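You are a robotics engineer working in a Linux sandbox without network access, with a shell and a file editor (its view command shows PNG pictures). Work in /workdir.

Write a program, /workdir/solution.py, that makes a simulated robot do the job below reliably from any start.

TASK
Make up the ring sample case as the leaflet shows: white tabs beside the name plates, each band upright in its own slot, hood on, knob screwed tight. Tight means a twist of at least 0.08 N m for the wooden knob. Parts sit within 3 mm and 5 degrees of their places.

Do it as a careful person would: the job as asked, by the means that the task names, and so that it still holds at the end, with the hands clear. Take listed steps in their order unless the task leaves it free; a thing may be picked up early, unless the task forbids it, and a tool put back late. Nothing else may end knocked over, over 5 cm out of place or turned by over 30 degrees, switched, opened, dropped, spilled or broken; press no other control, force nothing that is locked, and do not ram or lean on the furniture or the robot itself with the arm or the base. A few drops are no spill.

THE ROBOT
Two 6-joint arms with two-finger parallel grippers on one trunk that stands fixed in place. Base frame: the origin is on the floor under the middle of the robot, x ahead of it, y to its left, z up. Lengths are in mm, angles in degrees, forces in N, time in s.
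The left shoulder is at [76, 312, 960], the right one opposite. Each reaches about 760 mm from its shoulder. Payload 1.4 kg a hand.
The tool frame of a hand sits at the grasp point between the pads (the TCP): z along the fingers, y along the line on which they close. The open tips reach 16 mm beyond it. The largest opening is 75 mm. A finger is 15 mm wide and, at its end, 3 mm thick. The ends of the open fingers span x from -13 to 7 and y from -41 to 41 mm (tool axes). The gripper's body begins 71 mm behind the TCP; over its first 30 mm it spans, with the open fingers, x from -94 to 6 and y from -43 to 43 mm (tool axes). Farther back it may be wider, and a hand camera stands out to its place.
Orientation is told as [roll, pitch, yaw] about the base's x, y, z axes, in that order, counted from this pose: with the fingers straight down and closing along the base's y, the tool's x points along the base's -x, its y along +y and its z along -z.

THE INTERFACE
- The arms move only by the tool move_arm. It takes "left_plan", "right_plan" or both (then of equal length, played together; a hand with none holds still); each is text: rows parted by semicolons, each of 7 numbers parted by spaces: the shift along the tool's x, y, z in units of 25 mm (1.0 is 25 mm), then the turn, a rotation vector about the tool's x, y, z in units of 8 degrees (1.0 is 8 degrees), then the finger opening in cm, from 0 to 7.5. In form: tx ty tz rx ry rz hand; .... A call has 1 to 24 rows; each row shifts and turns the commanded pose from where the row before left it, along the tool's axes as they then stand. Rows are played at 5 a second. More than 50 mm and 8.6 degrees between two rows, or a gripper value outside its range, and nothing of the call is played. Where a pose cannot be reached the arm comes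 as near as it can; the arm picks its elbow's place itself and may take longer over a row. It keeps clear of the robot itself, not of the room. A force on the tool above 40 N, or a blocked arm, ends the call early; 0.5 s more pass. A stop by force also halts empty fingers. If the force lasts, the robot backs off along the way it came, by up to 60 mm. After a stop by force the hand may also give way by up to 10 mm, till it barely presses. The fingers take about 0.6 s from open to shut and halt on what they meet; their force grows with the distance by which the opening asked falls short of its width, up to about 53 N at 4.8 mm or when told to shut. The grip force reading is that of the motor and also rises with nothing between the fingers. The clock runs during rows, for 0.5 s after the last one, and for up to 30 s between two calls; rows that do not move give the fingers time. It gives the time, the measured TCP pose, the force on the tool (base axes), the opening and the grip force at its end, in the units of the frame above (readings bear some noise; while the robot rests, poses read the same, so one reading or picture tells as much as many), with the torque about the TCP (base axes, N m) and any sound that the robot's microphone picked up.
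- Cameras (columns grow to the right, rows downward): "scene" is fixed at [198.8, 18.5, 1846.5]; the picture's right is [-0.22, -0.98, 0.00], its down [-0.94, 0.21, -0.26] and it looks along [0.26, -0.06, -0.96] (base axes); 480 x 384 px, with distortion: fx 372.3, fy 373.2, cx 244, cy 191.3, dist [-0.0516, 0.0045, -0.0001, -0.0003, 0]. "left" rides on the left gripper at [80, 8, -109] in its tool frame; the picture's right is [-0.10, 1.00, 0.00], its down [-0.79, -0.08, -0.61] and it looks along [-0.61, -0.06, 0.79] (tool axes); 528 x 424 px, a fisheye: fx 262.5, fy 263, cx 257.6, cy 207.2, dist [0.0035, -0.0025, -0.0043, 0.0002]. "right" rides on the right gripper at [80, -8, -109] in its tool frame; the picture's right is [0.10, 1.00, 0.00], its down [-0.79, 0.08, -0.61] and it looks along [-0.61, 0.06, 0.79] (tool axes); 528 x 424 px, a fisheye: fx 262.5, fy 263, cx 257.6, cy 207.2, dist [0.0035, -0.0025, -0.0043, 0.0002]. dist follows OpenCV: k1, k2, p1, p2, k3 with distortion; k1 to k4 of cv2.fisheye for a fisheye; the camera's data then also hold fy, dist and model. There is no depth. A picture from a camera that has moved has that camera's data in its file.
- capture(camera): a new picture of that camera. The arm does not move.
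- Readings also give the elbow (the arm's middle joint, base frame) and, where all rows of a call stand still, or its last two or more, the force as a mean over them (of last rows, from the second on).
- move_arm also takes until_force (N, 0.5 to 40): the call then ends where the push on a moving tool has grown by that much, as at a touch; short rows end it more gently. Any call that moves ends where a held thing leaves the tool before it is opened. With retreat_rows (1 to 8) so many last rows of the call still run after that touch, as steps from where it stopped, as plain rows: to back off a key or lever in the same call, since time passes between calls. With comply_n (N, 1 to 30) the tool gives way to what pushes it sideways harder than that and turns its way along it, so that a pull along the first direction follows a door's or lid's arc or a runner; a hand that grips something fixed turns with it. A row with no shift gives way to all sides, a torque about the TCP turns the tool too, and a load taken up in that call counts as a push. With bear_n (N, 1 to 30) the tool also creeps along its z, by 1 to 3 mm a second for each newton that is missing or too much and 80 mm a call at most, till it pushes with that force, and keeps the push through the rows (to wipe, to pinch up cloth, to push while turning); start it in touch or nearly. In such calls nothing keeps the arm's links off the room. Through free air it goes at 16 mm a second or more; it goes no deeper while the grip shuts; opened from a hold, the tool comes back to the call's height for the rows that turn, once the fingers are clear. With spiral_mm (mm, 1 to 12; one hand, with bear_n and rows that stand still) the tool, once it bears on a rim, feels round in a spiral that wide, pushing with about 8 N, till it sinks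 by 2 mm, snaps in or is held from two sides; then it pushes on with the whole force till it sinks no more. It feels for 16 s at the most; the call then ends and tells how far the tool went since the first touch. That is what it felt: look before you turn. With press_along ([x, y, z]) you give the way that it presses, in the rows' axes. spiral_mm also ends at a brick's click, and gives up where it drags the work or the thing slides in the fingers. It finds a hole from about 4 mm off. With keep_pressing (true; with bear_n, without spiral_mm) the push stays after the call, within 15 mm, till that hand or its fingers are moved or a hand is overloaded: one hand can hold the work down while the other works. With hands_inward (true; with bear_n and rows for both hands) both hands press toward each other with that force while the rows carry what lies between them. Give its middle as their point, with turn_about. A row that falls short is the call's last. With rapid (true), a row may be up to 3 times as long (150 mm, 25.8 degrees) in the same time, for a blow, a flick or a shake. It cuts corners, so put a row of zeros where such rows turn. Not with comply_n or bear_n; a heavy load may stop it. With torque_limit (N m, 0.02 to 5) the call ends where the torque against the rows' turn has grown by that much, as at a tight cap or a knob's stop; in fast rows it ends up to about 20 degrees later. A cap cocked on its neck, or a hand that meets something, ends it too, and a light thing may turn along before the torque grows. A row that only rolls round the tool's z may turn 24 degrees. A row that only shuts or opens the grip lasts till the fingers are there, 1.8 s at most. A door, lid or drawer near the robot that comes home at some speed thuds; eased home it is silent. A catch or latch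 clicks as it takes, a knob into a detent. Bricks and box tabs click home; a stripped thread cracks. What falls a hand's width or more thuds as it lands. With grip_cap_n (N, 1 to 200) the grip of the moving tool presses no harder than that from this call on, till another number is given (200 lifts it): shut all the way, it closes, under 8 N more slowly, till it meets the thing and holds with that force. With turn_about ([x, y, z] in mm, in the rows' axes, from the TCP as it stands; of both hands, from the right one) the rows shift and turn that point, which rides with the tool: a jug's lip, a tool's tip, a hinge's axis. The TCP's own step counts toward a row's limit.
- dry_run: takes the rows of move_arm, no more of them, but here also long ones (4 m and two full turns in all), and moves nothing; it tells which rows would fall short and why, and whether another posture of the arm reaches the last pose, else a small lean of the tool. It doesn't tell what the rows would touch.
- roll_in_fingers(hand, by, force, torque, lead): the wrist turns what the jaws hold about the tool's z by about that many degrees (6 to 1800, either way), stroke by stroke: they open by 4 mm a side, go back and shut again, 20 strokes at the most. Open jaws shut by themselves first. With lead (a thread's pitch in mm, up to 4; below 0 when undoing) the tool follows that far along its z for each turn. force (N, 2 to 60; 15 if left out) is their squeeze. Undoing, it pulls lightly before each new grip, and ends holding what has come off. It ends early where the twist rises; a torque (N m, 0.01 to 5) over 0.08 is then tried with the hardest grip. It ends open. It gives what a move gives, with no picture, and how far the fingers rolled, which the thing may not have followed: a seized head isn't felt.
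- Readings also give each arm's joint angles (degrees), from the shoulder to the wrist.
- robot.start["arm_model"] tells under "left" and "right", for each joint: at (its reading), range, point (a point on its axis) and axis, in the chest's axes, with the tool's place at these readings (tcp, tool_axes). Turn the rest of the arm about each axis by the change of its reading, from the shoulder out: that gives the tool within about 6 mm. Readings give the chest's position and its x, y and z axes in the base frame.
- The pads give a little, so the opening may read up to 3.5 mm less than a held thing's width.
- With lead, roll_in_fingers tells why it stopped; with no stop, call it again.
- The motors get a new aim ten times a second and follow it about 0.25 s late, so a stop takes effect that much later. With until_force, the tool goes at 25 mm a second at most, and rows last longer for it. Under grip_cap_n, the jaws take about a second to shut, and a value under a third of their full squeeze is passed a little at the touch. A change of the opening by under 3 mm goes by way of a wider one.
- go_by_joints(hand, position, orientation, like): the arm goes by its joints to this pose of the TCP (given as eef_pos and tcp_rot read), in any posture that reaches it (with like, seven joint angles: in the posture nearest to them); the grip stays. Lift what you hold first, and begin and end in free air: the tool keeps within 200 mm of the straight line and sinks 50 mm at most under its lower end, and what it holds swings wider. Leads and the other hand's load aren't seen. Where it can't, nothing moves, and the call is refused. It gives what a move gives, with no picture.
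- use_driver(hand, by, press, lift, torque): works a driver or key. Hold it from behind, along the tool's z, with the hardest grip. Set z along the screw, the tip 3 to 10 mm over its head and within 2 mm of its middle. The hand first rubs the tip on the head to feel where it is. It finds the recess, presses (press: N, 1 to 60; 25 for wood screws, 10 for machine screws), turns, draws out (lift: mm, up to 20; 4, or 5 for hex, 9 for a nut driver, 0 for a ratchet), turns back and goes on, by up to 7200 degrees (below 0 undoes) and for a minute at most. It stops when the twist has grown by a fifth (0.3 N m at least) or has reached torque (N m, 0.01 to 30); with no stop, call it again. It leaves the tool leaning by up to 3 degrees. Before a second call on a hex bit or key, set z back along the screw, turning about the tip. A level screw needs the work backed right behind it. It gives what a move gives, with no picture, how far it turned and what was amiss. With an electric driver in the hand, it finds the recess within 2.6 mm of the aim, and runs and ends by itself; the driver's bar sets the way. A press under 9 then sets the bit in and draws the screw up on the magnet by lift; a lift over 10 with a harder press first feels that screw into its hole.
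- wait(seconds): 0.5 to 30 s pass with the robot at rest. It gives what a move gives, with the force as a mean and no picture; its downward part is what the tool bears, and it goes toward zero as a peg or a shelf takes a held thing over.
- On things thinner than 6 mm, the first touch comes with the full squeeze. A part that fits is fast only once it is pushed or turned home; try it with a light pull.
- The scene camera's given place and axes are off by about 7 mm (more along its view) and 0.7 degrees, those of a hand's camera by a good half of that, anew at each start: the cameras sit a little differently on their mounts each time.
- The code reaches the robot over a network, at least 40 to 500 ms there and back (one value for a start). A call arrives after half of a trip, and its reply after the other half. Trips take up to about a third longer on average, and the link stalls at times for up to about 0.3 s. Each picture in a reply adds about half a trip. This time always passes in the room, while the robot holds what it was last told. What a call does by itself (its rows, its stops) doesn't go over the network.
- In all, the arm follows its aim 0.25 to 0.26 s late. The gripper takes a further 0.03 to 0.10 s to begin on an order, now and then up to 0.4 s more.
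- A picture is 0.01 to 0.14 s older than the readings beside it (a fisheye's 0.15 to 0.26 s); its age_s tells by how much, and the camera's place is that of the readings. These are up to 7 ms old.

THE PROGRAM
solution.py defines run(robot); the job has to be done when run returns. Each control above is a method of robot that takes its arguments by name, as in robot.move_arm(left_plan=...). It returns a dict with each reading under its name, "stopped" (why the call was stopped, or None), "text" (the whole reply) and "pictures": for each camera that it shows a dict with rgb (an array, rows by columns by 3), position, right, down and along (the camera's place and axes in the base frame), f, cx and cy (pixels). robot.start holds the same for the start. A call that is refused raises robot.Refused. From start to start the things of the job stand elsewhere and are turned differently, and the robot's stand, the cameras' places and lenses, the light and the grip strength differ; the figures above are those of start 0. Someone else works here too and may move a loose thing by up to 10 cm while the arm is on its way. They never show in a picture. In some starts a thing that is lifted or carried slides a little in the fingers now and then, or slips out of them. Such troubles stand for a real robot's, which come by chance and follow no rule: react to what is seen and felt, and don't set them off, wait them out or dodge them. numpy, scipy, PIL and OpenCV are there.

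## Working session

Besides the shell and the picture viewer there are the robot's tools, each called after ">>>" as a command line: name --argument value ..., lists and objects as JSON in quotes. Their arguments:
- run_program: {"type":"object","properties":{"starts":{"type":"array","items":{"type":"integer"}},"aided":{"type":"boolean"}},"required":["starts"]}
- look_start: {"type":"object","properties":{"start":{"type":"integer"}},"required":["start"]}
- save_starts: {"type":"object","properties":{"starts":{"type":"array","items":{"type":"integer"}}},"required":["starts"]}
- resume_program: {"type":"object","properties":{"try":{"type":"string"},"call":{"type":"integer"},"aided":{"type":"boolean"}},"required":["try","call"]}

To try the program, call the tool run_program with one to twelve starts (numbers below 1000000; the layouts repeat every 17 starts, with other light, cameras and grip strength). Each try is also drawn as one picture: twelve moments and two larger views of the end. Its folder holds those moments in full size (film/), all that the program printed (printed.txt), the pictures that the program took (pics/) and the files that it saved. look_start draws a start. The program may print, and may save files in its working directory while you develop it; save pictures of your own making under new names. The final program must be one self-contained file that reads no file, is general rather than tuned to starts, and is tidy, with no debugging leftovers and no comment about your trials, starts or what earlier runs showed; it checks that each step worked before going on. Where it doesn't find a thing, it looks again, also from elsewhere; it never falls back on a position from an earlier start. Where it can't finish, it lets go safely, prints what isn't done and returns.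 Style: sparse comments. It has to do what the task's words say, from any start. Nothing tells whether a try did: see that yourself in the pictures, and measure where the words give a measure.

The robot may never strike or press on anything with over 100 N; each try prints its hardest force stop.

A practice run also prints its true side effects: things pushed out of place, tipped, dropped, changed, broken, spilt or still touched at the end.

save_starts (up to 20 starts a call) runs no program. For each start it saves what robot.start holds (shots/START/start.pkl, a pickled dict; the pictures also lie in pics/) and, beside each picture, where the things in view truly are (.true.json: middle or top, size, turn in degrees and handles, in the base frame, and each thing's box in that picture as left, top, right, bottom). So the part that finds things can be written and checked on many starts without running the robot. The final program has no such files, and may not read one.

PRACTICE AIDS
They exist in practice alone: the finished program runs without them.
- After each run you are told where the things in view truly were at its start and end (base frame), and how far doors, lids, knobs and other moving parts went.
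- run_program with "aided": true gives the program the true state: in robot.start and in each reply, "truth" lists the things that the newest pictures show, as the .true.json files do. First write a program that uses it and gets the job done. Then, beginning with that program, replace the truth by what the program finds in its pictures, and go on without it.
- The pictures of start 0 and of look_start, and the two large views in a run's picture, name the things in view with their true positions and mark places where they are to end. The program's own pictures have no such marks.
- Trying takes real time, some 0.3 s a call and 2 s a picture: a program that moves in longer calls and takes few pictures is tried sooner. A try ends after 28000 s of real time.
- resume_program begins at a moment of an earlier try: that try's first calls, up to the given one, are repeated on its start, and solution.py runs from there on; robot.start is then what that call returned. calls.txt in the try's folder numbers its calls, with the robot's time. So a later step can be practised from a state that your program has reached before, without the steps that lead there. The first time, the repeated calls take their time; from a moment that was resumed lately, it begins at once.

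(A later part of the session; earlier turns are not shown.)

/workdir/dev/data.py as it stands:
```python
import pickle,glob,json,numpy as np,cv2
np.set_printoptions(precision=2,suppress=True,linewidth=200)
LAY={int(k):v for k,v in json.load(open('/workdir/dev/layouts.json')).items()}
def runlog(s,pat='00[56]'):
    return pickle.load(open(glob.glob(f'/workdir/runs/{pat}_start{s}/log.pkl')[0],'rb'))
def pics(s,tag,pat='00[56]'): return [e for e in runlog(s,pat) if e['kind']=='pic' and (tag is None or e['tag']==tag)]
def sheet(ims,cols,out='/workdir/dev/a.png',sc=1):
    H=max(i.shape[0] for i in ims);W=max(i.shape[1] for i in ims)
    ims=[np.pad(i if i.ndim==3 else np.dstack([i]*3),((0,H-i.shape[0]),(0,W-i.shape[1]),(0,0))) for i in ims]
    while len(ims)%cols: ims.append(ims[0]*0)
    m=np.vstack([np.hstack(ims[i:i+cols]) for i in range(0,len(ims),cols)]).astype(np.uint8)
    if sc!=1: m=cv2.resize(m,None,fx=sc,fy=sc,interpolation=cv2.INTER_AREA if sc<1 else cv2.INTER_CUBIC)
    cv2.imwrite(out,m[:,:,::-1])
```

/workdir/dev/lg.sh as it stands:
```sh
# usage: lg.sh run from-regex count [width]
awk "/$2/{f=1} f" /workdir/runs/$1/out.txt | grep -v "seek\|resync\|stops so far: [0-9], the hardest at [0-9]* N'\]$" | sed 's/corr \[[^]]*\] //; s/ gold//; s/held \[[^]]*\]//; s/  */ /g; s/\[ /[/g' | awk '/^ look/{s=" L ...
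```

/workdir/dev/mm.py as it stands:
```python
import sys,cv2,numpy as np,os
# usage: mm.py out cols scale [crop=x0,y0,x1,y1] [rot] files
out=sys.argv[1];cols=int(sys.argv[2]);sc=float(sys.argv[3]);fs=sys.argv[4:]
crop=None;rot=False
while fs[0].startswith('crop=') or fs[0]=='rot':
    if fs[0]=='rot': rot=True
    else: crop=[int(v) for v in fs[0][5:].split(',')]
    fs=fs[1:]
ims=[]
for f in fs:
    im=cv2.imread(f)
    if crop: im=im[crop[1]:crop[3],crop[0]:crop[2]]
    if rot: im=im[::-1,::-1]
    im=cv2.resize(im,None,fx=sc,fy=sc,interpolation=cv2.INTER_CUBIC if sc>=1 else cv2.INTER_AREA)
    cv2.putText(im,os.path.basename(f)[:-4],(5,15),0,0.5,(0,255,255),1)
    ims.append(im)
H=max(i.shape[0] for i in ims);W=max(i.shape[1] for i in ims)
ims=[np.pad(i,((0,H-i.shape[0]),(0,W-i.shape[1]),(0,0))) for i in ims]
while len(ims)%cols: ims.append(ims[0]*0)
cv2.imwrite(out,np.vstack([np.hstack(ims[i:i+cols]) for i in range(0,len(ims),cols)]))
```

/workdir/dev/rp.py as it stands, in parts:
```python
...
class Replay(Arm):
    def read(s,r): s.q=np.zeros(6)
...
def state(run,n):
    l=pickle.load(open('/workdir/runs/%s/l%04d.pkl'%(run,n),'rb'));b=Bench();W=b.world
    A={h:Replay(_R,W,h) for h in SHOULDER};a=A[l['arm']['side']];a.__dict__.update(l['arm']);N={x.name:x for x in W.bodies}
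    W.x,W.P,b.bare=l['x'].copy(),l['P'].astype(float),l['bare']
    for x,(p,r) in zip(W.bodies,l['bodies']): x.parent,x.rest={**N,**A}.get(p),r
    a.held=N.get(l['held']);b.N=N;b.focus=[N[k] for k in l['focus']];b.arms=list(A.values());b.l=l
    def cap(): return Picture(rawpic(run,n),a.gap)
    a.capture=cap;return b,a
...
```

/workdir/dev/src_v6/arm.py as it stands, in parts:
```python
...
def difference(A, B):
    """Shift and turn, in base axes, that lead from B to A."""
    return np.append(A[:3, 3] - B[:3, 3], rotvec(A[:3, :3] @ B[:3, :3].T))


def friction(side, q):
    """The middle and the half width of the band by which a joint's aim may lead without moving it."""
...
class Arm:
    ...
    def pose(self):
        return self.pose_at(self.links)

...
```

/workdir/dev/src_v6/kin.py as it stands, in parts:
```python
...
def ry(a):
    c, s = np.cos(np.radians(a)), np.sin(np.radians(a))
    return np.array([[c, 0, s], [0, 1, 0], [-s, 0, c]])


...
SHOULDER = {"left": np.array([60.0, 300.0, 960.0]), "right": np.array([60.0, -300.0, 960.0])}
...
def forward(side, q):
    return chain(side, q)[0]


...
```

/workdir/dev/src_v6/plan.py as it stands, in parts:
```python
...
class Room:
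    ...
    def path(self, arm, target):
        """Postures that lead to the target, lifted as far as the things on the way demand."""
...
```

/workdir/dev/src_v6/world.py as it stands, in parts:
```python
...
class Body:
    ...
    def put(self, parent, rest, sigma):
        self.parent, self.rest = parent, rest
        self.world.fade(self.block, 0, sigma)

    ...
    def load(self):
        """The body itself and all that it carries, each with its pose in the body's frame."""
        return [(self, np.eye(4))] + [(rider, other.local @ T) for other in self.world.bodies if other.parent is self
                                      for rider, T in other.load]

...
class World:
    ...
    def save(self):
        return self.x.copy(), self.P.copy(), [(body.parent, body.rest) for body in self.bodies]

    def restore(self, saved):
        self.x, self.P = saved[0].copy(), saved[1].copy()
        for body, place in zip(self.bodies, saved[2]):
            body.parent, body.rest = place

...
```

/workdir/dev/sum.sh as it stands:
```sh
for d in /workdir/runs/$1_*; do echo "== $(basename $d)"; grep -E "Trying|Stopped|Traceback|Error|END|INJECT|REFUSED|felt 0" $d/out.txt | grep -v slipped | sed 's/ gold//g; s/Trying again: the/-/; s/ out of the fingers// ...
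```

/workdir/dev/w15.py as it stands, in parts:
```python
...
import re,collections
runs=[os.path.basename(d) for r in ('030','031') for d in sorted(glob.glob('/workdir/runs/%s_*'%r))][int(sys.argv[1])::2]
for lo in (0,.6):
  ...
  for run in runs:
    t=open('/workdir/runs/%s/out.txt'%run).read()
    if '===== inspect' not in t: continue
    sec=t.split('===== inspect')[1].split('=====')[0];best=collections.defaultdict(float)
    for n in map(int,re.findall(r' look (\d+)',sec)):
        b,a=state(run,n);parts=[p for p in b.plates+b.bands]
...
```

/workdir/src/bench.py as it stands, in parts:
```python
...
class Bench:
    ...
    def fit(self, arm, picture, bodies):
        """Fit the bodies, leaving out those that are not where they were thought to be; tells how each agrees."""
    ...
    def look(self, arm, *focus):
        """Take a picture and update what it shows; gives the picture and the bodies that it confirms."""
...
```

```bash
cd /workdir/dev; cat lib.py | head -20; cat > w16.py <<'E'
from rp import *
import re,collections
runs=[os.path.basename(d) for r in ('030','031','034') for d in sorted(glob.glob('/workdir/runs/%s_*'%r))][int(sys.argv[1])::2]
for run in runs:
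    t=open('/workdir/runs/%s/out.txt'%run).read()
    if '===== inspect' not in t: continue
    sec=t.split('===== inspect')[1].split('=====')[0]
    n=int(re.findall(r' look (\d+)',sec)[0]);b,a=state(run,n);pic,_=b.look(a,b.case);s=run[4:]+' '
    for p in b.plates:
        saved=b.world.save();rest=p.rest;out=[]
        for x, z, tilt in ((0, 0, 0), (-2.5, 4.1, 16), (2.5, 4.1, -16), (-6, 4.8, 18.5), (6, 4.8, -18.5)):
            p.put(b.case, rest @ pose([x, 0, z], ry(tilt)), [1, 0.5, 1, 1.5, 2, 1.5]);out.append(b.world.fit(a,pic,[p]).get(p,0));b.world.restore(saved)
        s+=' | %.2f %.2f r%.2f'%(out[0],max(out[1:]),max(out[1:])/(out[0]+1e-3))
    print(s)
E
export OMP_NUM_THREADS=1; python w16.py 0 > /tmp/a0 & python w16.py 1 > /tmp/a1; wait; cat /tmp/a0 /tmp/a1
```

```text
import os
from data import *
for _f in open('/workdir/dev/order').read().split():
    _p=f'/workdir/src/{_f}.py'
    if os.path.exists(_p): exec(compile(open(_p).read(),_p,'exec'))
start104  | 0.24 0.18 r0.73 | 0.68 0.31 r0.45 | 0.75 0.36 r0.48
start106  | 0.26 0.18 r0.67 | 0.56 0.32 r0.57 | 0.75 0.40 r0.54
start109  | 0.24 0.16 r0.67 | 0.67 0.33 r0.49 | 0.40 0.32 r0.78
start113  | 0.27 0.20 r0.76 | 0.73 0.30 r0.41 | 0.47 0.22 r0.48
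start112  | 0.24 0.19 r0.78 | 0.61 0.30 r0.49 | 0.64 0.35 r0.55
start117  | 0.39 0.22 r0.57 | 0.45 0.31 r0.68 | 0.64 0.32 r0.49
start153  | 0.27 0.18 r0.65 | 0.55 0.33 r0.60 | 0.45 0.25 r0.55
start155  | 0.26 0.17 r0.65 | 0.69 0.29 r0.42 | 0.75 0.35 r0.46
start157  | 0.26 0.17 r0.67 | 0.70 0.32 r0.46 | 0.76 0.34 r0.45
start159  | 0.23 0.20 r0.87 | 0.56 0.32 r0.57 | 0.75 0.38 r0.50
start161  | 0.19 0.21 r1.11 | 0.57 0.31 r0.54 | 0.80 0.35 r0.44
start163  | 0.26 0.18 r0.71 | 0.67 0.24 r0.35 | 0.35 0.78 r2.24
start101  | 0.23 0.23 r0.98 | 0.60 0.34 r0.57 | 0.82 0.39 r0.47
start103  | 0.42 0.25 r0.58 | 0.44 0.25 r0.58 | 0.33 0.24 r0.72
start105  | 0.19 0.17 r0.85 | 0.68 0.33 r0.48 | 0.83 0.45 r0.54
start107  | 0.24 0.14 r0.59 | 0.67 0.24 r0.36 | 0.62 0.30 r0.49
start111  | 0.28 0.17 r0.61 | 0.71 0.31 r0.44 | 0.67 0.32 r0.48
start110  | 0.22 0.19 r0.86 | 0.59 0.31 r0.52 | 0.68 0.34 r0.50
start114  | 0.21 0.15 r0.72 | 0.69 0.26 r0.37 | 0.70 0.31 r0.45
start116  | 0.36 0.21 r0.58 | 0.48 0.26 r0.54 | 0.64 0.37 r0.58
start154  | 0.38 0.29 r0.75 | 0.60 0.32 r0.54 | 0.54 0.30 r0.56
start156  | 0.21 0.21 r1.00 | 0.60 0.35 r0.59 | 0.76 0.41 r0.54
start158  | 0.28 0.17 r0.61 | 0.67 0.27 r0.40 | 0.62 0.28 r0.45
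start160  | 0.35 0.21 r0.59 | 0.64 0.29 r0.45 | 0.42 0.30 r0.71
start162  | 0.24 0.17 r0.73 | 0.69 0.32 r0.47 | 0.62 0.38 r0.62
start164  | 0.29 0.20 r0.69 | 0.61 0.32 r0.52 | 0.47 0.25 r0.52
```

```bash
cd /workdir/dev; sh sum.sh 034 700; sh lg.sh 034_start163 '===== narrow yellow gold band' 42 200
```

```text
== 034_start153
2    felt 0.335;END 987 cpu 149;

== 034_start154
felt 0.247;felt 0.242;END 1371 cpu 171;

== 034_start155
felt 0.060;felt 0.258;felt 0.283;END 794 cpu 104;

== 034_start156
felt 0.198;felt 0.232;END 918 cpu 132;

== 034_start157
2 - hand did not come to rest at the medium yellow band;felt 0.215;felt 0.242;END 1183 cpu 186;

== 034_start158
- fingers felt 5.6 mm instead of the wide white band;- knob was hard to see;felt 0.315;felt 0.372;END 994 cpu 196;

== 034_start159
- fingers felt 5.5 mm instead of the wide white band;- fingers felt 20.1 mm instead of the hood;felt 0.310;felt 0.290;END 848 cpu 133;

== 034_start160
felt 0.300;felt 0.260;END 756 cpu 118;

== 034_start161
- red bar was not where it had been;felt 0.242;felt 0.215;END 724 cpu 80;

== 034_start162
felt 0.255;felt 0.335;END 893 cpu 213;

== 034_start163
- hand did not come to rest at the narrow yellow band;2 - hand did not come to rest at the wide white band;felt 0.373;felt 0.358;END 1032 cpu 115;

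== 034_start164
- fingers felt 5.6 mm instead of the wide white band;- knob was hard to see;felt 0.290;felt 0.302;END 1033 cpu 151;

===== narrow yellow band call 474 t 864 cpu 48
 plan left w 3.0 direct at [585.8 209.8 756. ] rpy [-0. 6. 93.8] lean -0.9 room 2.5 cpu 0
 L478l nyband:0.42 settle True 7 [0.4 -0.2 7.1 -0. -0.4 0.1] -> [-1.5 0.6 -2.3 -0.2 0.5 0.1]
 L488l nyband:0.28 settle False 8 [4.7 -0.7 2.7 -0.1 -0.9 0.2] -> [-4.1 0.8 -3.2 0.1 0.6 -0. ]
Trying again: the hand did not come to rest at the narrow yellow band
 plan left w 3.0 direct at [588.1 209.1 756. ] rpy [0.4 -24. -86.8] lean -1.2 room 1.9 cpu 0
 L501l nyband:0.40 L504l nyband:0.27 settle True 4 [1.8 -0.1 1. 0.1 -0.8 -0.3] -> [0.7 -0.4 -0.6 0.6 -0.4 -0. ]
 grip 2.7 19.1 q [-5.8 71.4 38.1 62.3 -27.7 -76.7]
 L513l nyband:0.63 gap 2.7 rel [5.4 -1.2 27.5 -0.1 -0.5 -0.5]
 L517l nyband:0.59 gap 2.7 rel [-0. 0.9 13. -0.1 -0. 0.2]
 settle False 8 [-0.9 0.1 -1.5 0. -0.1 -0.2] -> [0.6 2.4 2. -0.1 -0.1 0.1]
 enc0 [2.5 0.2 9.5 -0.2 0. -0.1]
 enc1 [0.8 1.1 8.7 0.4 -0.2 0.1]
 L527l nyband:0.70 gap 2.7 rel [-0.2 1.1 8.5 0.2 0. 0.2]
 # 529 move_arm ['the left tool went since the first touch: [0.2, -0.2, -0.2]']
 L531l nyband:0.68 gap 2.7 rel [0.3 2.6 8.5 4.2 0.8 0.3]
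 L537l nyband:0.63 gap 2.7 rel [1.2 0.7 13. -0.3 0.1 -0.1]
 settle False 8 [-0.3 1.3 -1.5 -0.1 -0.2 0.1] -> [-1.3 0.2 0. -0.3 -0.3 -0.1]
 enc0 [-0.2 1.2 11.5 -0.4 0.2 0.1]
 enc1 [-1.7 -0.1 2.3 0. 0.1 0.1]
 enc1 [-0.5 -1.2 -1.6 -0.3 0.1 0.1]
 L548l nyband:0.40 gap 2.7 rel [-0. -1.2 -1.2 -0.4 -0. 0.1]
 L552l nyband:0.48 rel [1.1 -1.1 1. -2.5 0. -0.5]
===== wide white band call 552 t 1019 cpu 52
 plan left w 8.0 direct at [584.5 266.6 756. ] rpy [-0. 0. 93.6] lean -0.7 room 3.5 cpu 0
 L556l wwband:0.83 settle False 8 [-1.7 1. 6.4 0.1 -0.2 0.1] -> [-5.1 2.6 -11.5 -0.1 1.1 0.3]
Trying again: the hand did not come to rest at the wide white band
 plan left w 8.0 direct at [584.9 266.7 756. ] rpy [-0.1 -6. -86.7] lean 0.2 room 3.1 cpu 0
 L570l wwband:0.62 settle True 4 [-4.4 0.5 -3.1 0.1 0.8 -0.1] -> [-1.6 -0.2 -2.9 -0.3 0.3 0. ]
 L577l wwband:0.56 settle False 8 [1.3 -1. 1.5 -0.1 -0.1 -0.2] -> [-3.5 1.4 -6.8 1.4 0.8 0.3]
Trying again: the hand did not come to rest at the wide white band
 plan left w 8.0 direct at [585.6 266.3 756. ] rpy [-0. -36. -86.8] lean -1.1 room 1.1 cpu 0
 L589l wwband:0.29 L592l wwband:0.27 grip 8.0 9.9 q [4.7 73.3 37.1 66.9 -39.1 -87.5]
 L598l wwband:0.43 gap 8.0 L602l wwband:0.66 gap 8.0 rel [-0.5 -0.3 11.6 -0.1 0.3 0. ]
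 enc0 [-0.4 0.2 11.9 -0. 0.2 0. ]
 enc1 [-0.5 -0.5 3.2 -0.2 0.2 0. ]
 enc1 [-0.6 -1.3 1.9 -0.3 0.3 0.1]
 L606l wwband:0.54 gap 8.0 rel [-0.5 -1.1 2.4 -0.3 0.1 0.1]
 L610l wwband:0.48 rel [0.7 -0.9 0.4 -1.1 -0. 0.4]
===== medium white band call 610 t 1132 cpu 56
 plan left w 5.5 direct at [506. 203.1 756. ] rpy [0. -0. -86.4] lean -13.0 room 3.5 cpu 0
 L613l mwband:0.37 L616l mwband:0.68 settle True 4 [-3.2 -0.7 -3.3 -0.1 0.5 -0.6] -> [-0.1 0.1 -0.8 -0.1 -0.1 0. ]
```

```bash
cd /workdir/dev; cat w11.py; python w11.py 034_start163 556 588 | cut -c1-250; cat ../src/kin.py | sed -n 60,140p
```

```text
from rp import *
run=sys.argv[1];M=pickle.load(open('/workdir/runs/%s/moves.pkl'%run,'rb'))
for m in M:
    if not int(sys.argv[2])<m['n']<int(sys.argv[3]) or m['kind']!='drive': continue
    print(m['n'],m['side'][0],len(m['x']),'want',m['x'][-1],'aim',m['a'],'got',m['q'],difference(forward(m['side'],m['x'][-1]),forward(m['side'],m['l']))[:3],m['F'])
557 l 2 want [ 1.6 72.6 32.  72.3 -3.1 95.3] aim [ 1.9 73.  31.4 72.1 -3.5 95.1] got [ 1.7 74.4 29.8 72.9 -3.3 95.3] [-1.7  1.   6.4] [7.4, -0.2, -0.6]
559 l 1 want [ 1.5 72.4 32.6 72.  -2.9 95.5] aim [ 1.5 72.7 32.3 71.7 -2.9 95.8] got [ 1.5 75.4 29.8 73.2 -2.9 95.4] [ 2.3 -0.  15.2] [10.4, 0.1, -0.6]
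560 l 1 want [ 1.5 73.8 29.8 73.8 -2.9 95.4] aim [ 1.5 72.9 29.5 74.1 -2.9 95.4] got [ 1.5 73.1 29.4 74.2 -2.9 95.4] [-1.3 -0.  -7. ] [-7.0, -0.7, 0.4]
563 l 1 want [ 1.5 75.3 26.7 75.8 -2.9 95.3] aim [ 1.5 75.6 26.4 75.6 -2.9 95. ] got [ 1.5 74.6 25.9 74.9 -2.9 95.3] [ -9.4  -0.3 -11. ] [-8.8, 0.1, 1.1]
564 l 1 want [ 1.5 74.5 28.  75.1 -2.9 95.3] aim [ 1.5 74.2 28.  75.3 -2.9 95. ] got [ 1.5 75.4 28.7 75.4 -2.9 95.3] [ 7.3  0.2 12. ] [9.1, 0.0, -2.2]
565 l 1 want [ 1.5 74.3 28.7 74.5 -3.  95.3] aim [ 1.5 73.5 28.4 74.2 -3.3 95.3] got [ 1.4 73.3 28.3 74.4 -3.1 95.3] [ -4.9   2.5 -12.3] [-8.0, -0.2, 0.4]
566 l 4 want [ 1.3 67.8 32.  74.2 -3.2 95.3] aim [ 1.4 66.9 31.8 74.5 -3.4 95.3] got [ 1.4 67.  32.9 74.2 -3.2 95.3] [ 1.6 -3.1 -1.8] [8.3, 0.5, 0.3]
568 l 13 want [ -5.9  70.2  32.   72.   -9.2 -77.2] aim [ -6.2  70.5  31.8  72.3  -9.5 -77.4] got [ -6.   71.2  32.2  72.5  -9.4 -77.2] [ 6.1 -1.1 10.8] [5.3, -0.5, 0.0]
571 l 2 want [ -5.9  72.3  32.1  70.3  -9.2 -77. ] aim [ -5.9  72.6  31.5  70.1  -8.9 -76.7] got [ -5.9  72.9  30.   70.8  -9.1 -76.8] [-4.5  0.5 -3.3] [-7.8, 2.0, 0.9]
575 l 1 want [ -5.9  72.7  31.2  70.9  -9.1 -77. ] aim [ -5.9  71.8  30.9  70.6  -9.1 -76.7] got [ -6.   72.4  31.1  70.8  -9.  -76.9] [-1.7 -0.4 -3.1] [-5.4, 0.2, -0.7]
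576 l 3 want [ -5.9  74.   32.1  69.1  -9.2 -77. ] aim [ -5.8  74.3  31.8  68.9  -9.6 -77. ] got [ -5.8  73.8  33.5  68.   -9.2 -77. ] [0.7 1.2 4. ] [-1.2, 0.4, -1.3]
583 l 1 want [ -5.9  74.1  32.3  68.7  -9.3 -77.1] aim [ -5.9  74.5  32.   69.   -9.6 -76.8] got [ -5.9  74.8  32.   69.1  -9.4 -77.2] [ 2.9 -0.   5.8] [10.0, -1.9, 1.5]
586 l 4 want [ -5.6  69.9  32.1  71.1 -10.5 -77.6] aim [ -5.7  69.   31.5  71.4 -10.5 -77.6] got [ -5.8  69.5  32.   71.5 -10.6 -77.7] [ 1.   3.1 -2.7] [8.0, -0.6, 0.9]
587 l 5 want [  4.6  71.3  32.1  73.7 -39.3 -87.8] aim [  4.6  71.7  31.8  73.5 -39.2 -87.7] got [  4.6  73.3  31.1  74.2 -38.2 -87.4] [ 4.  -2.  15.2] [7.6, 1.8, -0.4]


def first(items):
    return items[0]


def heading(T):
    return np.degrees(np.arctan2(T[1, 0], T[0, 0]))


def shifted(T, d):
    return pose(T[:3, 3] + d, T[:3, :3])


def raised(T, height):
    return shifted(T, [0, 0, height])


def about(point, R):
    return pose(point - R @ point, R)


DOWN = np.diag([-1.0, 1.0, -1.0])
UP = np.array([0.0, 0.0, 1.0])


def from_rpy(rpy):
    return rz(rpy[2]) @ ry(rpy[1]) @ rx(rpy[0]) @ DOWN


def to_rpy(R):
    return Rotation.from_matrix(R @ DOWN).as_euler("xyz", degrees=True)


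# -------------------------------------------------------------- kinematics
# Joint vectors here have the same sense on both arms: slew, shoulder, elbow,
# wrist pitch, wrist lean, wrist roll.

SHOULDER = {"left": np.array([60.0, 300.0, 960.0]), "right": np.array([60.0, -300.0, 960.0])}
JOINT_SIGN = {"left": np.array([-1, 1, 1, 1, 1, 1]), "right": np.array([1, 1, 1, 1, -1, -1])}
JOINT_ZERO = np.array([0, 0, 0, 0, 90, 0])
Q_MIN = np.array([-140.0, -80, 15, -85, -85, -116])
Q_MAX = np.array([140.0, 115, 170, 85, 85, 116])
UPPER_ARM, FOREARM, WRIST, STRETCH = 264.0, float(np.hypot(245, 60)), 74.0, 510.0
FOREARM_BEND = float(np.degrees(np.arctan2(60, 245)))
WRIST_TO_TCP = np.array([-44.0, 0.0, -166.3])


def chain(side, q):
    """Tool pose, and a point on the axis and the axis of each joint."""
    R0 = rz(q[0])
    p1 = SHOULDER[side] + 20 * R0[:, 0]
    p2 = p1 + UPPER_ARM * (R0 @ ry(q[1]))[:, 2]
    p3 = p2 + FOREARM * (R0 @ ry(q[1] + q[2] - FOREARM_BEND))[:, 2]
    R3 = R0 @ ry(q[1] + q[2] + q[3] - 180)
    p4 = p3 - WRIST * R3[:, 2]
    R5 = R3 @ rx(q[4]) @ rz(q[5])
    points = np.array([SHOULDER[side], p1, p2, p3, p4, p4])
    axes = np.array([UP, R0[:, 1], R0[:, 1], R0[:, 1], R3[:, 0], R5[:, 2]])
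    return pose(p4 + R5 @ WRIST_TO_TCP, R5 @ DOWN), points, axes


def forward(side, q):
    return chain(side, q)[0]


def inverse(side, T):
    """Elbow-up joint vectors of tool poses, and by how many mm the arm is too short for each."""
    R5 = T[..., :3, :3] @ DOWN
    x, y, z = np.moveaxis(T[..., :3, 3] - R5 @ WRIST_TO_TCP - SHOULDER[side], -1, 0)
    slew = np.arctan2(y, x)
    c, s = np.cos(slew)[..., None], np.sin(slew)[..., None]
    ahead, across = c * R5[..., 0, :] + s * R5[..., 1, :], c * R5[..., 1, :] - s * R5[..., 0, :]
    pitch, roll = np.arctan2(ahead[..., 2], R5[..., 2, 2]), np.arctan2(across[..., 0], across[..., 1])
    r, h = np.hypot(x, y) - 20 + WRIST * np.sin(pitch), z + WRIST * np.cos(pitch)
    bend = np.arccos(np.clip((r * r + h * h - UPPER_ARM ** 2 - FOREARM ** 2) / (2 * UPPER_ARM * FOREARM), -1, 0.99))
    shoulder = np.arctan2(r, h) - np.arctan2(FOREARM * np.sin(bend), UPPER_ARM + FOREARM * np.cos(bend))
    elbow = bend + np.radians(FOREARM_BEND)
    q = np.degrees(np.stack([slew, shoulder, elbow, pitch + np.pi - shoulder - elbow,
                             np.arcsin(np.clip(-across[..., 2], -1, 1)), roll], -1))
    return q, np.hypot(r, h) - STRETCH
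```

```bash
cd /workdir/dev; cat > w18.py <<'E'
from rp import *
np.set_printoptions(precision=2)
rows=[]
for d in sorted(glob.glob('/workdir/runs/034_*')):
    M=pickle.load(open(d+'/moves.pkl','rb'));s=d[-3:]
    for side in SHOULDER:
        R=[[],[]]
        for m in M:
            if m['kind']!='drive' or m['side']!=side or m['k'].get('push'): continue
            x=np.vstack([m['l0'],m['x']]);st=x[-1]-x[-2];band=friction(side,x[-1])[1]
            for j in (1,2):
                if abs(st[j])>0.15:
                    o=np.sign(st[j])*(m['l']-x[-1])[j];R[j-1].append(o/band[j]);rows.append((j,x[-1][2],abs(st[j]),len(x)-1,np.sign(st[j]),o,band[j],m['k'].get('stride',40)))
        s+=' | '+side[0]+' '+'  '.join('%.2f±%.2f'%(np.median(r),np.subtract(*np.percentile(r,[84,16]))/2) for r in R)
    print(s)
A=np.array(rows)
for j in (1,2):
  for one in (0,1):
    for sg in (-1,1):
        s='j%d single%d sg%2d '%(j,one,sg)
        for lo,hi in ((0,34),(34,40),(40,55),(55,80),(80,170)):
            k=(A[:,0]==j)&((A[:,7]==10)==one)&(A[:,4]==sg)&(A[:,1]>=lo)&(A[:,1]<hi)
            s+=' | %3d %5.2f±%.2f b%.1f'%(k.sum(),np.median(A[k,5]),np.subtract(*np.percentile(A[k,5],[84,16]))/2,A[k,6].mean()) if k.sum()>2 else ' |'+' '*21
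        print(s)
E
python w18.py; python - <<'E'
import os;os.chdir('/workdir/dev')
from rp import *
M=pickle.load(open('/workdir/runs/034_start163/moves.pkl','rb'))
for m in M:
    if 556<m['n']<566 or 488<m['n']<498: print(m['n'],m['kind'],'from',m['l0'][1:4],'want',(m['x'][-1] if m['kind']=='drive' else m['l0']+m['x'])[1:4],'aim',m['a'][1:4],'got',m['l'][1:4])
E
```

```text
153 | l 0.09±0.24  0.11±0.50 | r 0.07±0.28  0.28±0.60
154 | l -0.01±0.18  -0.02±0.47 | r 0.02±0.29  0.13±0.69
155 | l -0.02±0.21  -0.00±0.41 | r -0.12±0.22  -0.05±0.35
156 | l 0.03±0.23  0.23±0.49 | r 0.04±0.25  0.24±0.91
157 | l -0.05±0.21  0.03±0.54 | r 0.04±0.30  0.22±0.78
158 | l -0.10±0.15  0.09±0.36 | r -0.02±0.28  0.14±0.58
159 | l -0.09±0.19  -0.06±0.42 | r -0.06±0.42  -0.05±0.59
160 | l -0.07±0.14  -0.14±0.32 | r -0.07±0.15  0.13±0.41
161 | l -0.06±0.14  0.04±0.33 | r -0.04±0.23  0.03±0.53
162 | l 0.07±0.16  -0.07±0.36 | r -0.06±0.14  -0.11±0.37
163 | l 0.06±0.29  0.19±0.63 | r -0.04±0.27  0.11±0.55
164 | l 0.02±0.15  -0.01±0.38 | r 0.10±0.25  0.06±0.48
j1 single0 sg-1  | 104  0.36±0.47 b1.7 |  34  0.22±0.34 b1.8 | 133  0.06±0.33 b1.7 | 222  0.07±0.22 b1.6 | 433 -0.11±0.18 b1.1
j1 single0 sg 1  | 226  0.13±0.65 b1.8 |  26  0.11±0.51 b1.8 | 203  0.08±0.36 b1.7 | 335  0.01±0.26 b1.6 | 719 -0.10±0.20 b1.1
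j1 single1 sg-1  |  19  0.07±0.58 b1.8 |  10  0.30±0.73 b1.7 |   4  0.46±0.47 b1.7 |                      |                     
j1 single1 sg 1  |  31  0.36±0.60 b1.8 |   9  0.12±0.15 b1.8 |   5 -0.02±0.32 b1.7 |                      |  20 -0.21±0.10 b0.9
j2 single0 sg-1  | 160  0.46±1.05 b0.9 |  28  0.26±0.99 b0.9 | 139  0.26±0.66 b0.9 | 190  0.14±0.37 b0.9 | 443  0.07±0.28 b0.8
j2 single0 sg 1  |  51  0.15±0.86 b0.9 |  47  0.25±0.65 b0.9 | 222  0.19±0.60 b0.9 | 369  0.03±0.37 b0.9 | 694 -0.11±0.25 b0.8
j2 single1 sg-1  |                      |                      |                      |                      |   8  0.02±0.20 b0.8
j2 single1 sg 1  |  16 -0.03±0.88 b0.9 |                      |                      |                      |                     
489 nudge from [73.5 36.2 67.2] want [73.3 36.2 66.3] aim [72.4 33.  66. ] got [72.2 34.9 64.8]
490 drive from [72.2 34.9 64.8] want [73.7 34.9 67.5] aim [74.1 34.6 67.8] got [73.9 33.8 68.3]
491 nudge from [73.9 33.8 68.3] want [74.5 33.8 68. ] aim [74.8 34.6 67.8] got [74.5 34.4 67.9]
492 nudge from [74.5 34.4 67.9] want [74.1 34.4 67.7] aim [73.2 34.6 67.4] got [73.7 36.1 66.9]
493 nudge from [73.7 36.1 66.9] want [73.7 35.4 66.9] aim [73.2 34.9 67.4] got [73.7 36.1 66.7]
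494 nudge from [73.7 36.1 66.7] want [73.3 36.1 66.4] aim [72.4 34.9 66.2] got [72.8 34.4 66.4]
495 drive from [72.8 34.4 66.4] want [74.  34.4 67.8] aim [74.4 34.1 68.1] got [74.1 34.6 68.4]
496 nudge from [74.1 34.6 68.4] want [74.1 34.6 67.4] aim [74.4 34.1 67.1] got [74.7 32.6 68.1]
497 drive from [74.7 32.6 68.1] want [71.5 32.  71.1] aim [70.6 31.4 71.4] got [70.9 32.8 70.9]
557 drive from [71.  32.6 73.5] want [72.6 32.  72.3] aim [73.  31.4 72.1] got [74.5 29.8 72.9]
558 nudge from [74.5 29.8 72.9] want [73.7 29.8 73.8] aim [72.9 31.4 74.1] got [71.9 32.6 73.3]
559 drive from [71.9 32.6 73.3] want [72.4 32.6 72. ] aim [72.7 32.3 71.7] got [75.5 29.8 73.2]
560 drive from [75.5 29.8 73.2] want [73.8 29.8 73.8] aim [72.9 29.5 74.1] got [73.2 29.4 74.3]
561 nudge from [73.2 29.4 74.3] want [73.9 29.4 74.1] aim [74.3 29.5 73.8] got [74.7 29.3 73.7]
562 nudge from [74.7 29.3 73.7] want [74.  29.3 74.1] aim [73.1 29.5 74.4] got [73.9 26.7 76.4]
563 drive from [73.9 26.7 76.4] want [75.3 26.7 75.8] aim [75.6 26.4 75.6] got [74.5 25.9 74.9]
564 drive from [74.5 25.9 74.9] want [74.5 28.  75.1] aim [74.2 28.  75.3] got [75.5 28.7 75.5]
565 drive from [75.5 28.7 75.5] want [74.3 28.7 74.5] aim [73.5 28.4 74.2] got [73.2 28.3 74.4]
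```

```bash
cd /workdir/dev; cat > w19.py <<'E'
from rp import *
import re
for d in sorted(glob.glob('/workdir/runs/%s_*'%sys.argv[1])):
    M=pickle.load(open(d+'/moves.pkl','rb'));t=open(d+'/out.txt').read()
    ins=['%s%.0f'%(m['held'].split()[-1][:3],m['x'][-1][2]) for m in M if m['kind']=='drive' and m['k'].get('push')==1.5 and m['held'] and m['x'][-1][2]<43]
    picks=[]
    for sec in t.split('===== ')[1:]:
        picks+=['%s%.0f'%(sec.split(' call')[0].split()[-1][:3],float(x)) for x in re.findall(r'lean (\S+)',sec) if float(x)>-2]
    print(d[-3:],'insert',*ins,'| picks lean',*picks,'| settle False',t.count('settle False'))
E
python w19.py 034; python w19.py 030;  python w19.py 031
```

```text
153 insert bar32 pla40 | picks lean bar2 ban4 ban2 ban2 | settle False 9
154 insert bar33 bar40 pla32 pla32 pla32 pla32 ban32 | picks lean bar1 pla-1 pla-1 ban-1 ban-1 | settle False 21
155 insert | picks lean | settle False 0
156 insert ban32 ban32 hoo38 | picks lean ban4 ban3 ban4 | settle False 11
157 insert bar39 pla42 hoo37 | picks lean ban-0 ban8 ban0 ban0 ban-1 ban-0 | settle False 18
158 insert | picks lean kno2 | settle False 6
159 insert | picks lean pla1 | settle False 2
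160 insert | picks lean | settle False 1
161 insert | picks lean ban-2 ban-2 | settle False 0
162 insert | picks lean ban0 ban2 ban1 | settle False 3
163 insert | picks lean bar-0 pla3 pla3 pla4 ban-2 ban-1 ban-1 ban-1 ban0 ban-1 | settle False 10
164 insert | picks lean ban5 ban5 ban5 | settle False 5
100 insert | picks lean | settle False 0
101 insert bar38 pla42 | picks lean bar-2 | settle False 18
102 insert | picks lean bar7 | settle False 0
103 insert bar33 bar41 pla33 pla33 pla33 ban32 ban32 ban32 ban32 hoo32 | picks lean bar2 pla-1 pla-1 ban-2 ban-1 ban-1 | settle False 13
104 insert | picks lean | settle False 4
105 insert ban32 ban39 ban32 ban32 hoo35 | picks lean ban4 ban3 ban4 | settle False 16
106 insert bar40 | picks lean ban-0 ban9 ban0 ban0 | settle False 4
107 insert | picks lean | settle False 10
109 insert | picks lean | settle False 1
111 insert | picks lean ban0 ban2 ban1 | settle False 6
113 insert | picks lean ban5 ban2 ban2 | settle False 3
t99 insert | picks lean | settle False 1
108 insert | picks lean pla1 | settle False 1
110 insert | picks lean ban-2 | settle False 2
112 insert pla38 pla36 | picks lean bar-0 bar-0 pla3 pla3 pla4 ban2 ban-1 ban-2 | settle False 20
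114 insert | picks lean | settle False 3
115 insert | picks lean | settle False 6
116 insert | picks lean kno-0 | settle False 5
117 insert | picks lean bar1 | settle False 4
119 insert | picks lean bar3 bar3 bar2 bar2 bar2 bar2 bar6 bar6 bar4 bar4 bar3 bar4 | settle False 8
130 insert | picks lean ban3 ban3 ban3 ban3 ban3 ban3 ban3 ban3 ban3 ban3 ban3 ban5 ban6 ban6 | settle False 24
136 insert | picks lean bar3 bar3 bar3 bar2 bar2 bar2 bar2 bar2 bar-1 bar-1 bar5 bar6 bar6 bar6 bar6 bar-0 bar-0 bar4 bar4 bar5 bar5 bar-0 bar-0 bar-0 bar3 bar-2 bar-1 bar-1 | settle False 19
```

```bash
cd /workdir/dev; cat > w20.py <<'E'
from rp import *
M=pickle.load(open('/workdir/runs/%s/moves.pkl'%sys.argv[1],'rb'))
for m in M:
    if int(sys.argv[2])<m['n']<int(sys.argv[3]): print(m['n'],m['kind'],m['k'],'from',m['l0'][:5],'step',((m['x'][-1] if m['kind']=='drive' else m['l0']+m['x'])-m['l0'])[:5],'aim-q',(m['a']-m['q'])[:5],'got',(m['l']-m['l0'])[:5],m['F'])
E
python w20.py 034_start163 270 304; sed -n 272,303p ../runs/034_start163/calls.txt | awk '{printf "%s:%s ",$1,$NF}'; python mm.py /tmp/m.png 3 0.5 ../runs/034_start163/o0{259,273,290,301,305}.jpg
```

```text
271 drive {} from [ 1.2 69.6 31.5 71.5 17.4] step [ 39.3  -8.9  13.9 -10.8 -37.5] aim-q [-0.1 -0.2 -0.6 -0.2 -0.4] got [ 39.6  -8.4  14.5 -10.9 -37.1] [2.9, 1.4, -1.0]
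274 drive {} from [ 40.7  61.1  46.   60.7 -19.7] step [ 0.5 -1.4  8.9 -9.4 -2.1] aim-q [ 0.4 -0.3 -0.7  0.1 -0.5] got [ 0.2 -1.9  9.6 -9.9 -1.9] [0.5, -0.6, -1.4]
275 nudge {} from [ 40.9  59.3  55.6  50.7 -21.6] step [ 0.   0.2  0.  -0.2  0.5] aim-q [ 0.4  0.6 -0.8 -0.5  0. ] got [ 0.1 -0.1  0.1 -0.   0.8] [-4.0, -4.1, -1.0]
276 nudge {} from [ 41.   59.1  55.7  50.7 -20.9] step [ 0.   0.3  0.  -0.3 -0.4] aim-q [ 0.2  0.5 -0.7 -0.1 -0. ] got [ 0.2  0.  -0.1 -0.5 -0.7] [-1.4, -1.4, 0.5]
277 nudge {} from [ 41.2  59.2  55.7  50.3 -21.6] step [ 0.   0.3  0.   0.3 -0.2] aim-q [ 0.2  0.3 -0.3  0.1 -0.3] got [-0.   0.3 -0.4  0.5 -0.2] [-5.8, -7.6, -1.1]
278 nudge {} from [ 41.2  59.4  55.2  50.8 -21.7] step [0.  0.2 0.  0.2 0. ] aim-q [ 0.2  0.4  0.   0.2 -0.3] got [ 0.   0.  -0.3  0.2  0. ] [-0.9, -0.9, 0.4]
279 nudge {} from [ 41.2  59.4  54.9  51.  -21.7] step [0.  0.3 0.  0.2 0. ] aim-q [ 0.2  0.1  0.   0.2 -0.4] got [ 0.   0.6 -0.   0.3  0. ] [1.6, 0.4, 0.0]
280 nudge {} from [ 41.2  60.   54.9  51.2 -21.7] step [ 0.   0.  -0.4  0.3  0. ] aim-q [ 0.2  0.1 -0.9  0.4 -0.3] got [-0.  -0.1 -0.1  0.1 -0. ] [-1.5, -2.7, -1.1]
282 nudge {} from [ 41.3  60.   54.8  51.4 -21.7] step [ 0.   0.   0.  -0.4 -0.4] aim-q [ 0.2  0.1 -0.9 -0.3 -0.4] got [ 0.  -0.  -0.  -0.3 -0.3] [-1.2, -1.0, -1.1]
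283 nudge {} from [ 41.3  60.   54.8  51.  -22. ] step [ 0.   0.   0.   0.  -0.1] aim-q [ 0.2  0.1 -0.9 -0.2 -0.5] got [-0.  -0.   0.  -0.1  0. ] [-4.3, -4.4, -1.0]
284 nudge {} from [ 41.3  59.9  54.8  51.  -22. ] step [ 0.   0.   0.   0.  -0.1] aim-q [ 0.1  0.1 -0.8 -0.3 -0.3] got [ 0.   0.  -0.1  0.1 -0.1] [-0.2, -0.8, -0.5]
285 nudge {} from [ 41.3  60.   54.7  51.  -22.1] step [0.  0.  0.  0.2 0. ] aim-q [ 0.2  0.1 -0.9  0.2 -0.3] got [-0.  -0.   0.1  0.2  0. ] [-6.2, -6.0, -1.3]
286 nudge {} from [ 41.3  59.9  54.8  51.2 -22.1] step [ 0.   0.   0.  -0.1  0.1] aim-q [ 0.1  0.1 -0.8 -0.2  0.2] got [ 0.   0.  -0.1 -0.2  0.1] [-1.2, -1.7, -0.6]
287 nudge {} from [ 41.3  59.9  54.7  51.1 -22. ] step [0.  0.  0.  0.2 0. ] aim-q [ 0.1  0.1 -0.8  0.4  0.2] got [ 0. -0. -0. -0. -0.] [-2.5, -3.5, -1.1]
288 nudge {} from [ 41.3  59.9  54.7  51.  -22. ] step [ 0.   0.   0.   0.2 -0.1] aim-q [ 0.1  0.1 -0.8  0.4 -0.3] got [-0.  -0.  -0.   0.1 -0.1] [-1.9, -1.8, -0.6]
289 nudge {} from [ 41.3  59.9  54.7  51.1 -22.1] step [0.  0.  0.  0.1 0. ] aim-q [ 0.1  0.1 -0.8  0.3 -0.3] got [ 0.  -0.   0.   0.1 -0. ] [-4.3, -4.6, -1.0]
291 nudge {} from [ 41.3  59.9  54.7  51.3 -22.1] step [ 0.   0.   0.   0.  -0.2] aim-q [ 0.1  0.1 -0.5 -0.  -0.3] got [-0.   0.  -0.3  0.3 -0.3] [-4.0, -4.7, -1.1]
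292 nudge {} from [ 41.3  60.   54.4  51.6 -22.4] step [0.  0.  0.  0.  0.2] aim-q [ 0.1  0.1  0.1 -0.4  0.1] got [-0.   0.  -0.7  0.4  0.3] [-1.7, -2.9, -0.4]
293 nudge {} from [ 41.3  60.   53.8  52.  -22.1] step [ 0.   0.5  0.   0.  -0.2] aim-q [ 0.1  0.2 -0.  -0.3 -0.2] got [ 0.   0.5  0.1 -0.1 -0.3] [-2.1, -2.2, -0.5]
294 nudge {} from [ 41.3  60.5  53.9  52.  -22.4] step [ 0.   0.   0.  -0.2 -0.1] aim-q [ 0.1  0.2  0.1 -0.5 -0.1] got [-0.   0.  -0.1  0.1 -0.4] [0.4, -0.4, -0.4]
295 nudge {} from [ 41.3  60.5  53.8  52.  -22.7] step [0.  0.  0.  0.  0.3] aim-q [ 0.1  0.2  0.1 -0.3  0.4] got [-0.1 -0.   0.  -0.2  0.1] [4.1, 3.6, 1.7]
296 nudge {} from [ 41.3  60.5  53.8  51.8 -22.6] step [0.  0.  0.  0.  0.3] aim-q [ 0.1  0.2 -0.1 -0.1  0.1] got [ 0.  -0.   0.2 -0.3  0.5] [-0.8, -0.6, 0.8]
297 nudge {} from [ 41.3  60.5  54.   51.5 -22.1] step [ 0.   0.   0.   0.  -0.3] aim-q [ 0.1  0.2 -0.3 -0.  -0.5] got [ 0.   0.   0.2 -0.  -0.1] [3.7, 3.2, 0.9]
298 nudge {} from [ 41.3  60.5  54.2  51.5 -22.2] step [ 0.  -0.2  0.   0.  -0.2] aim-q [ 0.1 -0.9 -0.3 -0.  -0.4] got [-0.  -0.1  0.  -0.  -0.1] [1.6, 1.3, -1.1]
299 drive {'push': 1.5} from [ 41.3  60.4  54.2  51.5 -22.3] step [-0.1  0.   0.7 -0.9  0.4] aim-q [-0.4  0.9 -0.2  0.1  0.4] got [ 0.  -0.1  1.9 -1.5  0.9] [1.9, 2.2, 1.9]
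300 drive {'push': 2.0} from [ 41.3  60.4  56.1  50.  -21.5] step [-0.2  0.5 -0.5 -0.5 -0.4] aim-q [-0.4  2.4 -1.3 -0.4 -0.8] got [-0.   0.4  0.  -0.4 -0. ] [-6.2, -4.1, 3.5]
272:go_by_joints 273:capture 274:move_arm 275:move_arm 276:move_arm 277:move_arm 278:move_arm 279:move_arm 280:move_arm 281:capture 282:move_arm 283:move_arm 284:move_arm 285:move_arm 286:move_arm 287:move_arm 288:move_arm 289:move_arm 290:capture 291:move_arm 292:move_arm 293:move_arm 294:move_arm 295:move_arm 296:move_arm 297:move_arm 298:move_arm 299:move_arm 300:move_arm 301:capture 302:move_arm 303:move_arm 
```

View /tmp/m.png

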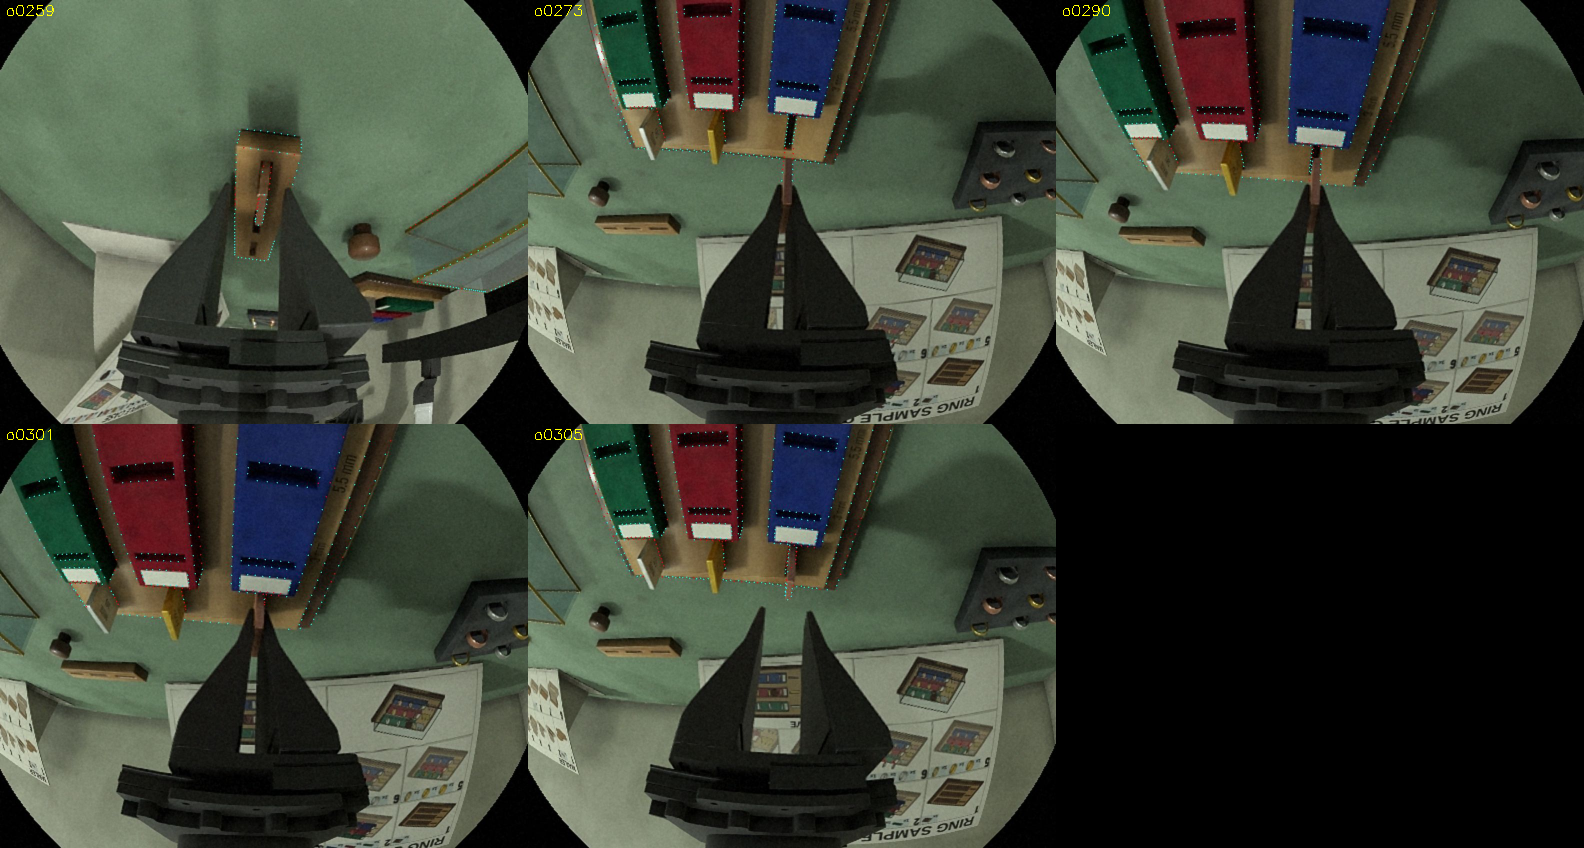

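```bash
cd /workdir/dev; cat > w21.py <<'E'
from rp import *
np.set_printoptions(precision=2)
rows=[];nud=[]
for d in sorted(sum([glob.glob('/workdir/runs/%s_*'%r) for r in sys.argv[1:]],[])):
    if not os.path.exists(d+'/moves.pkl'): continue
    M=pickle.load(open(d+'/moves.pkl','rb'));G=np.array([0]+[int(l.split()[0]) for l in open(d+'/calls.txt') if l.split()[-1]=='go_by_joints'])
    N=np.array([m['n'] for m in M])
    for m in M:
        g=G[G<m['n']].max();since=((N>g)&(N<m['n'])).sum()
        if m['kind']=='drive' and m['k'].get('push')==1.5:
            e=difference(forward(m['side'],m['l']),forward(m['side'],m['x'][-1]));rows.append((since,m['l0'][2],np.linalg.norm(e[:2]),e[2]))
        if m['kind']=='nudge':
            e=difference(forward(m['side'],m['l']),forward(m['side'],m['l0']+m['x']));nud.append((since,m['l0'][2],np.linalg.norm(e[:2]),e[2],*(m['l']-m['l0']-m['x'])))
for name,A in (('descent',np.array(rows)),('nudge',np.array(nud))):
  print(name)
  for lo,hi in ((0,42),(42,60),(60,80),(80,170)):
    s='q2 %d-%d '%(lo,hi)
    for a,b in ((0,5),(5,9),(9,15),(15,99)):
        k=(A[:,0]>=a)&(A[:,0]<b)&(A[:,1]>=lo)&(A[:,1]<hi)
        s+=' | %4d xy %.2f/%.2f z %.1f±%.1f'%(k.sum(),*np.percentile(A[k,2],[50,90]),A[k,3].mean(),A[k,3].std()) if k.sum()>2 else ' |'+' '*30
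    print(s)
E
python w21.py 030 031 034; grep -h "resync moved" ../runs/034_*/out.txt | wc -l;  grep -h "resync moved" ../runs/034_*/out.txt | head; cat ../runs/034_*/calls.txt | grep -c go_by
```

```text
descent
q2 0-42  |                               |    4 xy 0.99/1.43 z -1.3±0.7 |   12 xy 1.05/2.66 z 2.0±3.2 |   15 xy 1.78/2.85 z 1.6±5.9
q2 42-60  |   40 xy 1.07/2.09 z -1.5±2.9 |   47 xy 1.34/2.58 z -2.1±2.7 |  101 xy 1.07/2.21 z -1.5±3.2 |   25 xy 1.46/3.56 z 2.2±6.9
q2 60-80  |   34 xy 1.25/2.62 z -2.2±2.1 |   46 xy 1.13/2.22 z -2.5±2.1 |   53 xy 1.17/2.22 z -1.8±2.4 |   10 xy 1.44/2.46 z -0.3±4.6
q2 80-170  |   43 xy 0.97/1.99 z -2.0±1.8 |   64 xy 1.10/2.24 z -1.7±2.0 |   44 xy 1.44/2.70 z -1.2±2.2 |    6 xy 1.63/1.92 z 0.7±2.8
nudge
q2 0-42  |  691 xy 1.37/3.77 z 0.4±3.6 |  484 xy 1.40/4.08 z 0.8±3.6 |  216 xy 1.87/5.07 z 1.5±4.2 |  137 xy 0.96/3.29 z 1.2±3.2
q2 42-60  | 1052 xy 0.77/2.26 z 0.1±1.7 |  627 xy 0.61/1.87 z 0.2±1.7 |  305 xy 0.55/1.79 z 0.1±1.4 |  128 xy 0.67/1.67 z 0.2±1.5
q2 60-80  |  897 xy 0.69/1.97 z 0.1±1.6 |  366 xy 0.46/1.46 z 0.1±1.6 |  144 xy 0.50/1.46 z 0.4±1.9 |   55 xy 0.89/2.57 z 1.5±2.6
q2 80-170  | 1294 xy 0.66/1.93 z 0.0±1.4 |  359 xy 0.48/1.95 z 0.3±1.3 |  117 xy 0.35/1.92 z 0.2±1.3 |   31 xy 1.06/2.12 z 0.4±1.9
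28
   resync moved [ 0.  -0.8  1.  -0.9 -0.   0. ]
   resync moved [ 0.  -1.4  1.7 -1.5 -0.   0. ]
   resync moved [ 0.1 -0.8  1.6 -0.8 -0.  -0.1]
   resync moved [-0.  -0.4  1.5 -0.4 -0.  -0. ]
   resync moved [-0.   0.8 -1.   0.8  0.   0.1]
   resync moved [ 0.  -0.4  2.2 -0.4  0.  -0. ]
   resync moved [ 0.1 -1.1 -0.3  0.3  0.  -0.1]
   resync moved [-0.  -0.2  1.4 -0.2  0.  -0. ]
   resync moved [-0.1 -0.6  1.1 -0.3  0.   0. ]
   resync moved [-0.   0.3 -1.6  0.6 -0.   0. ]
1189
```

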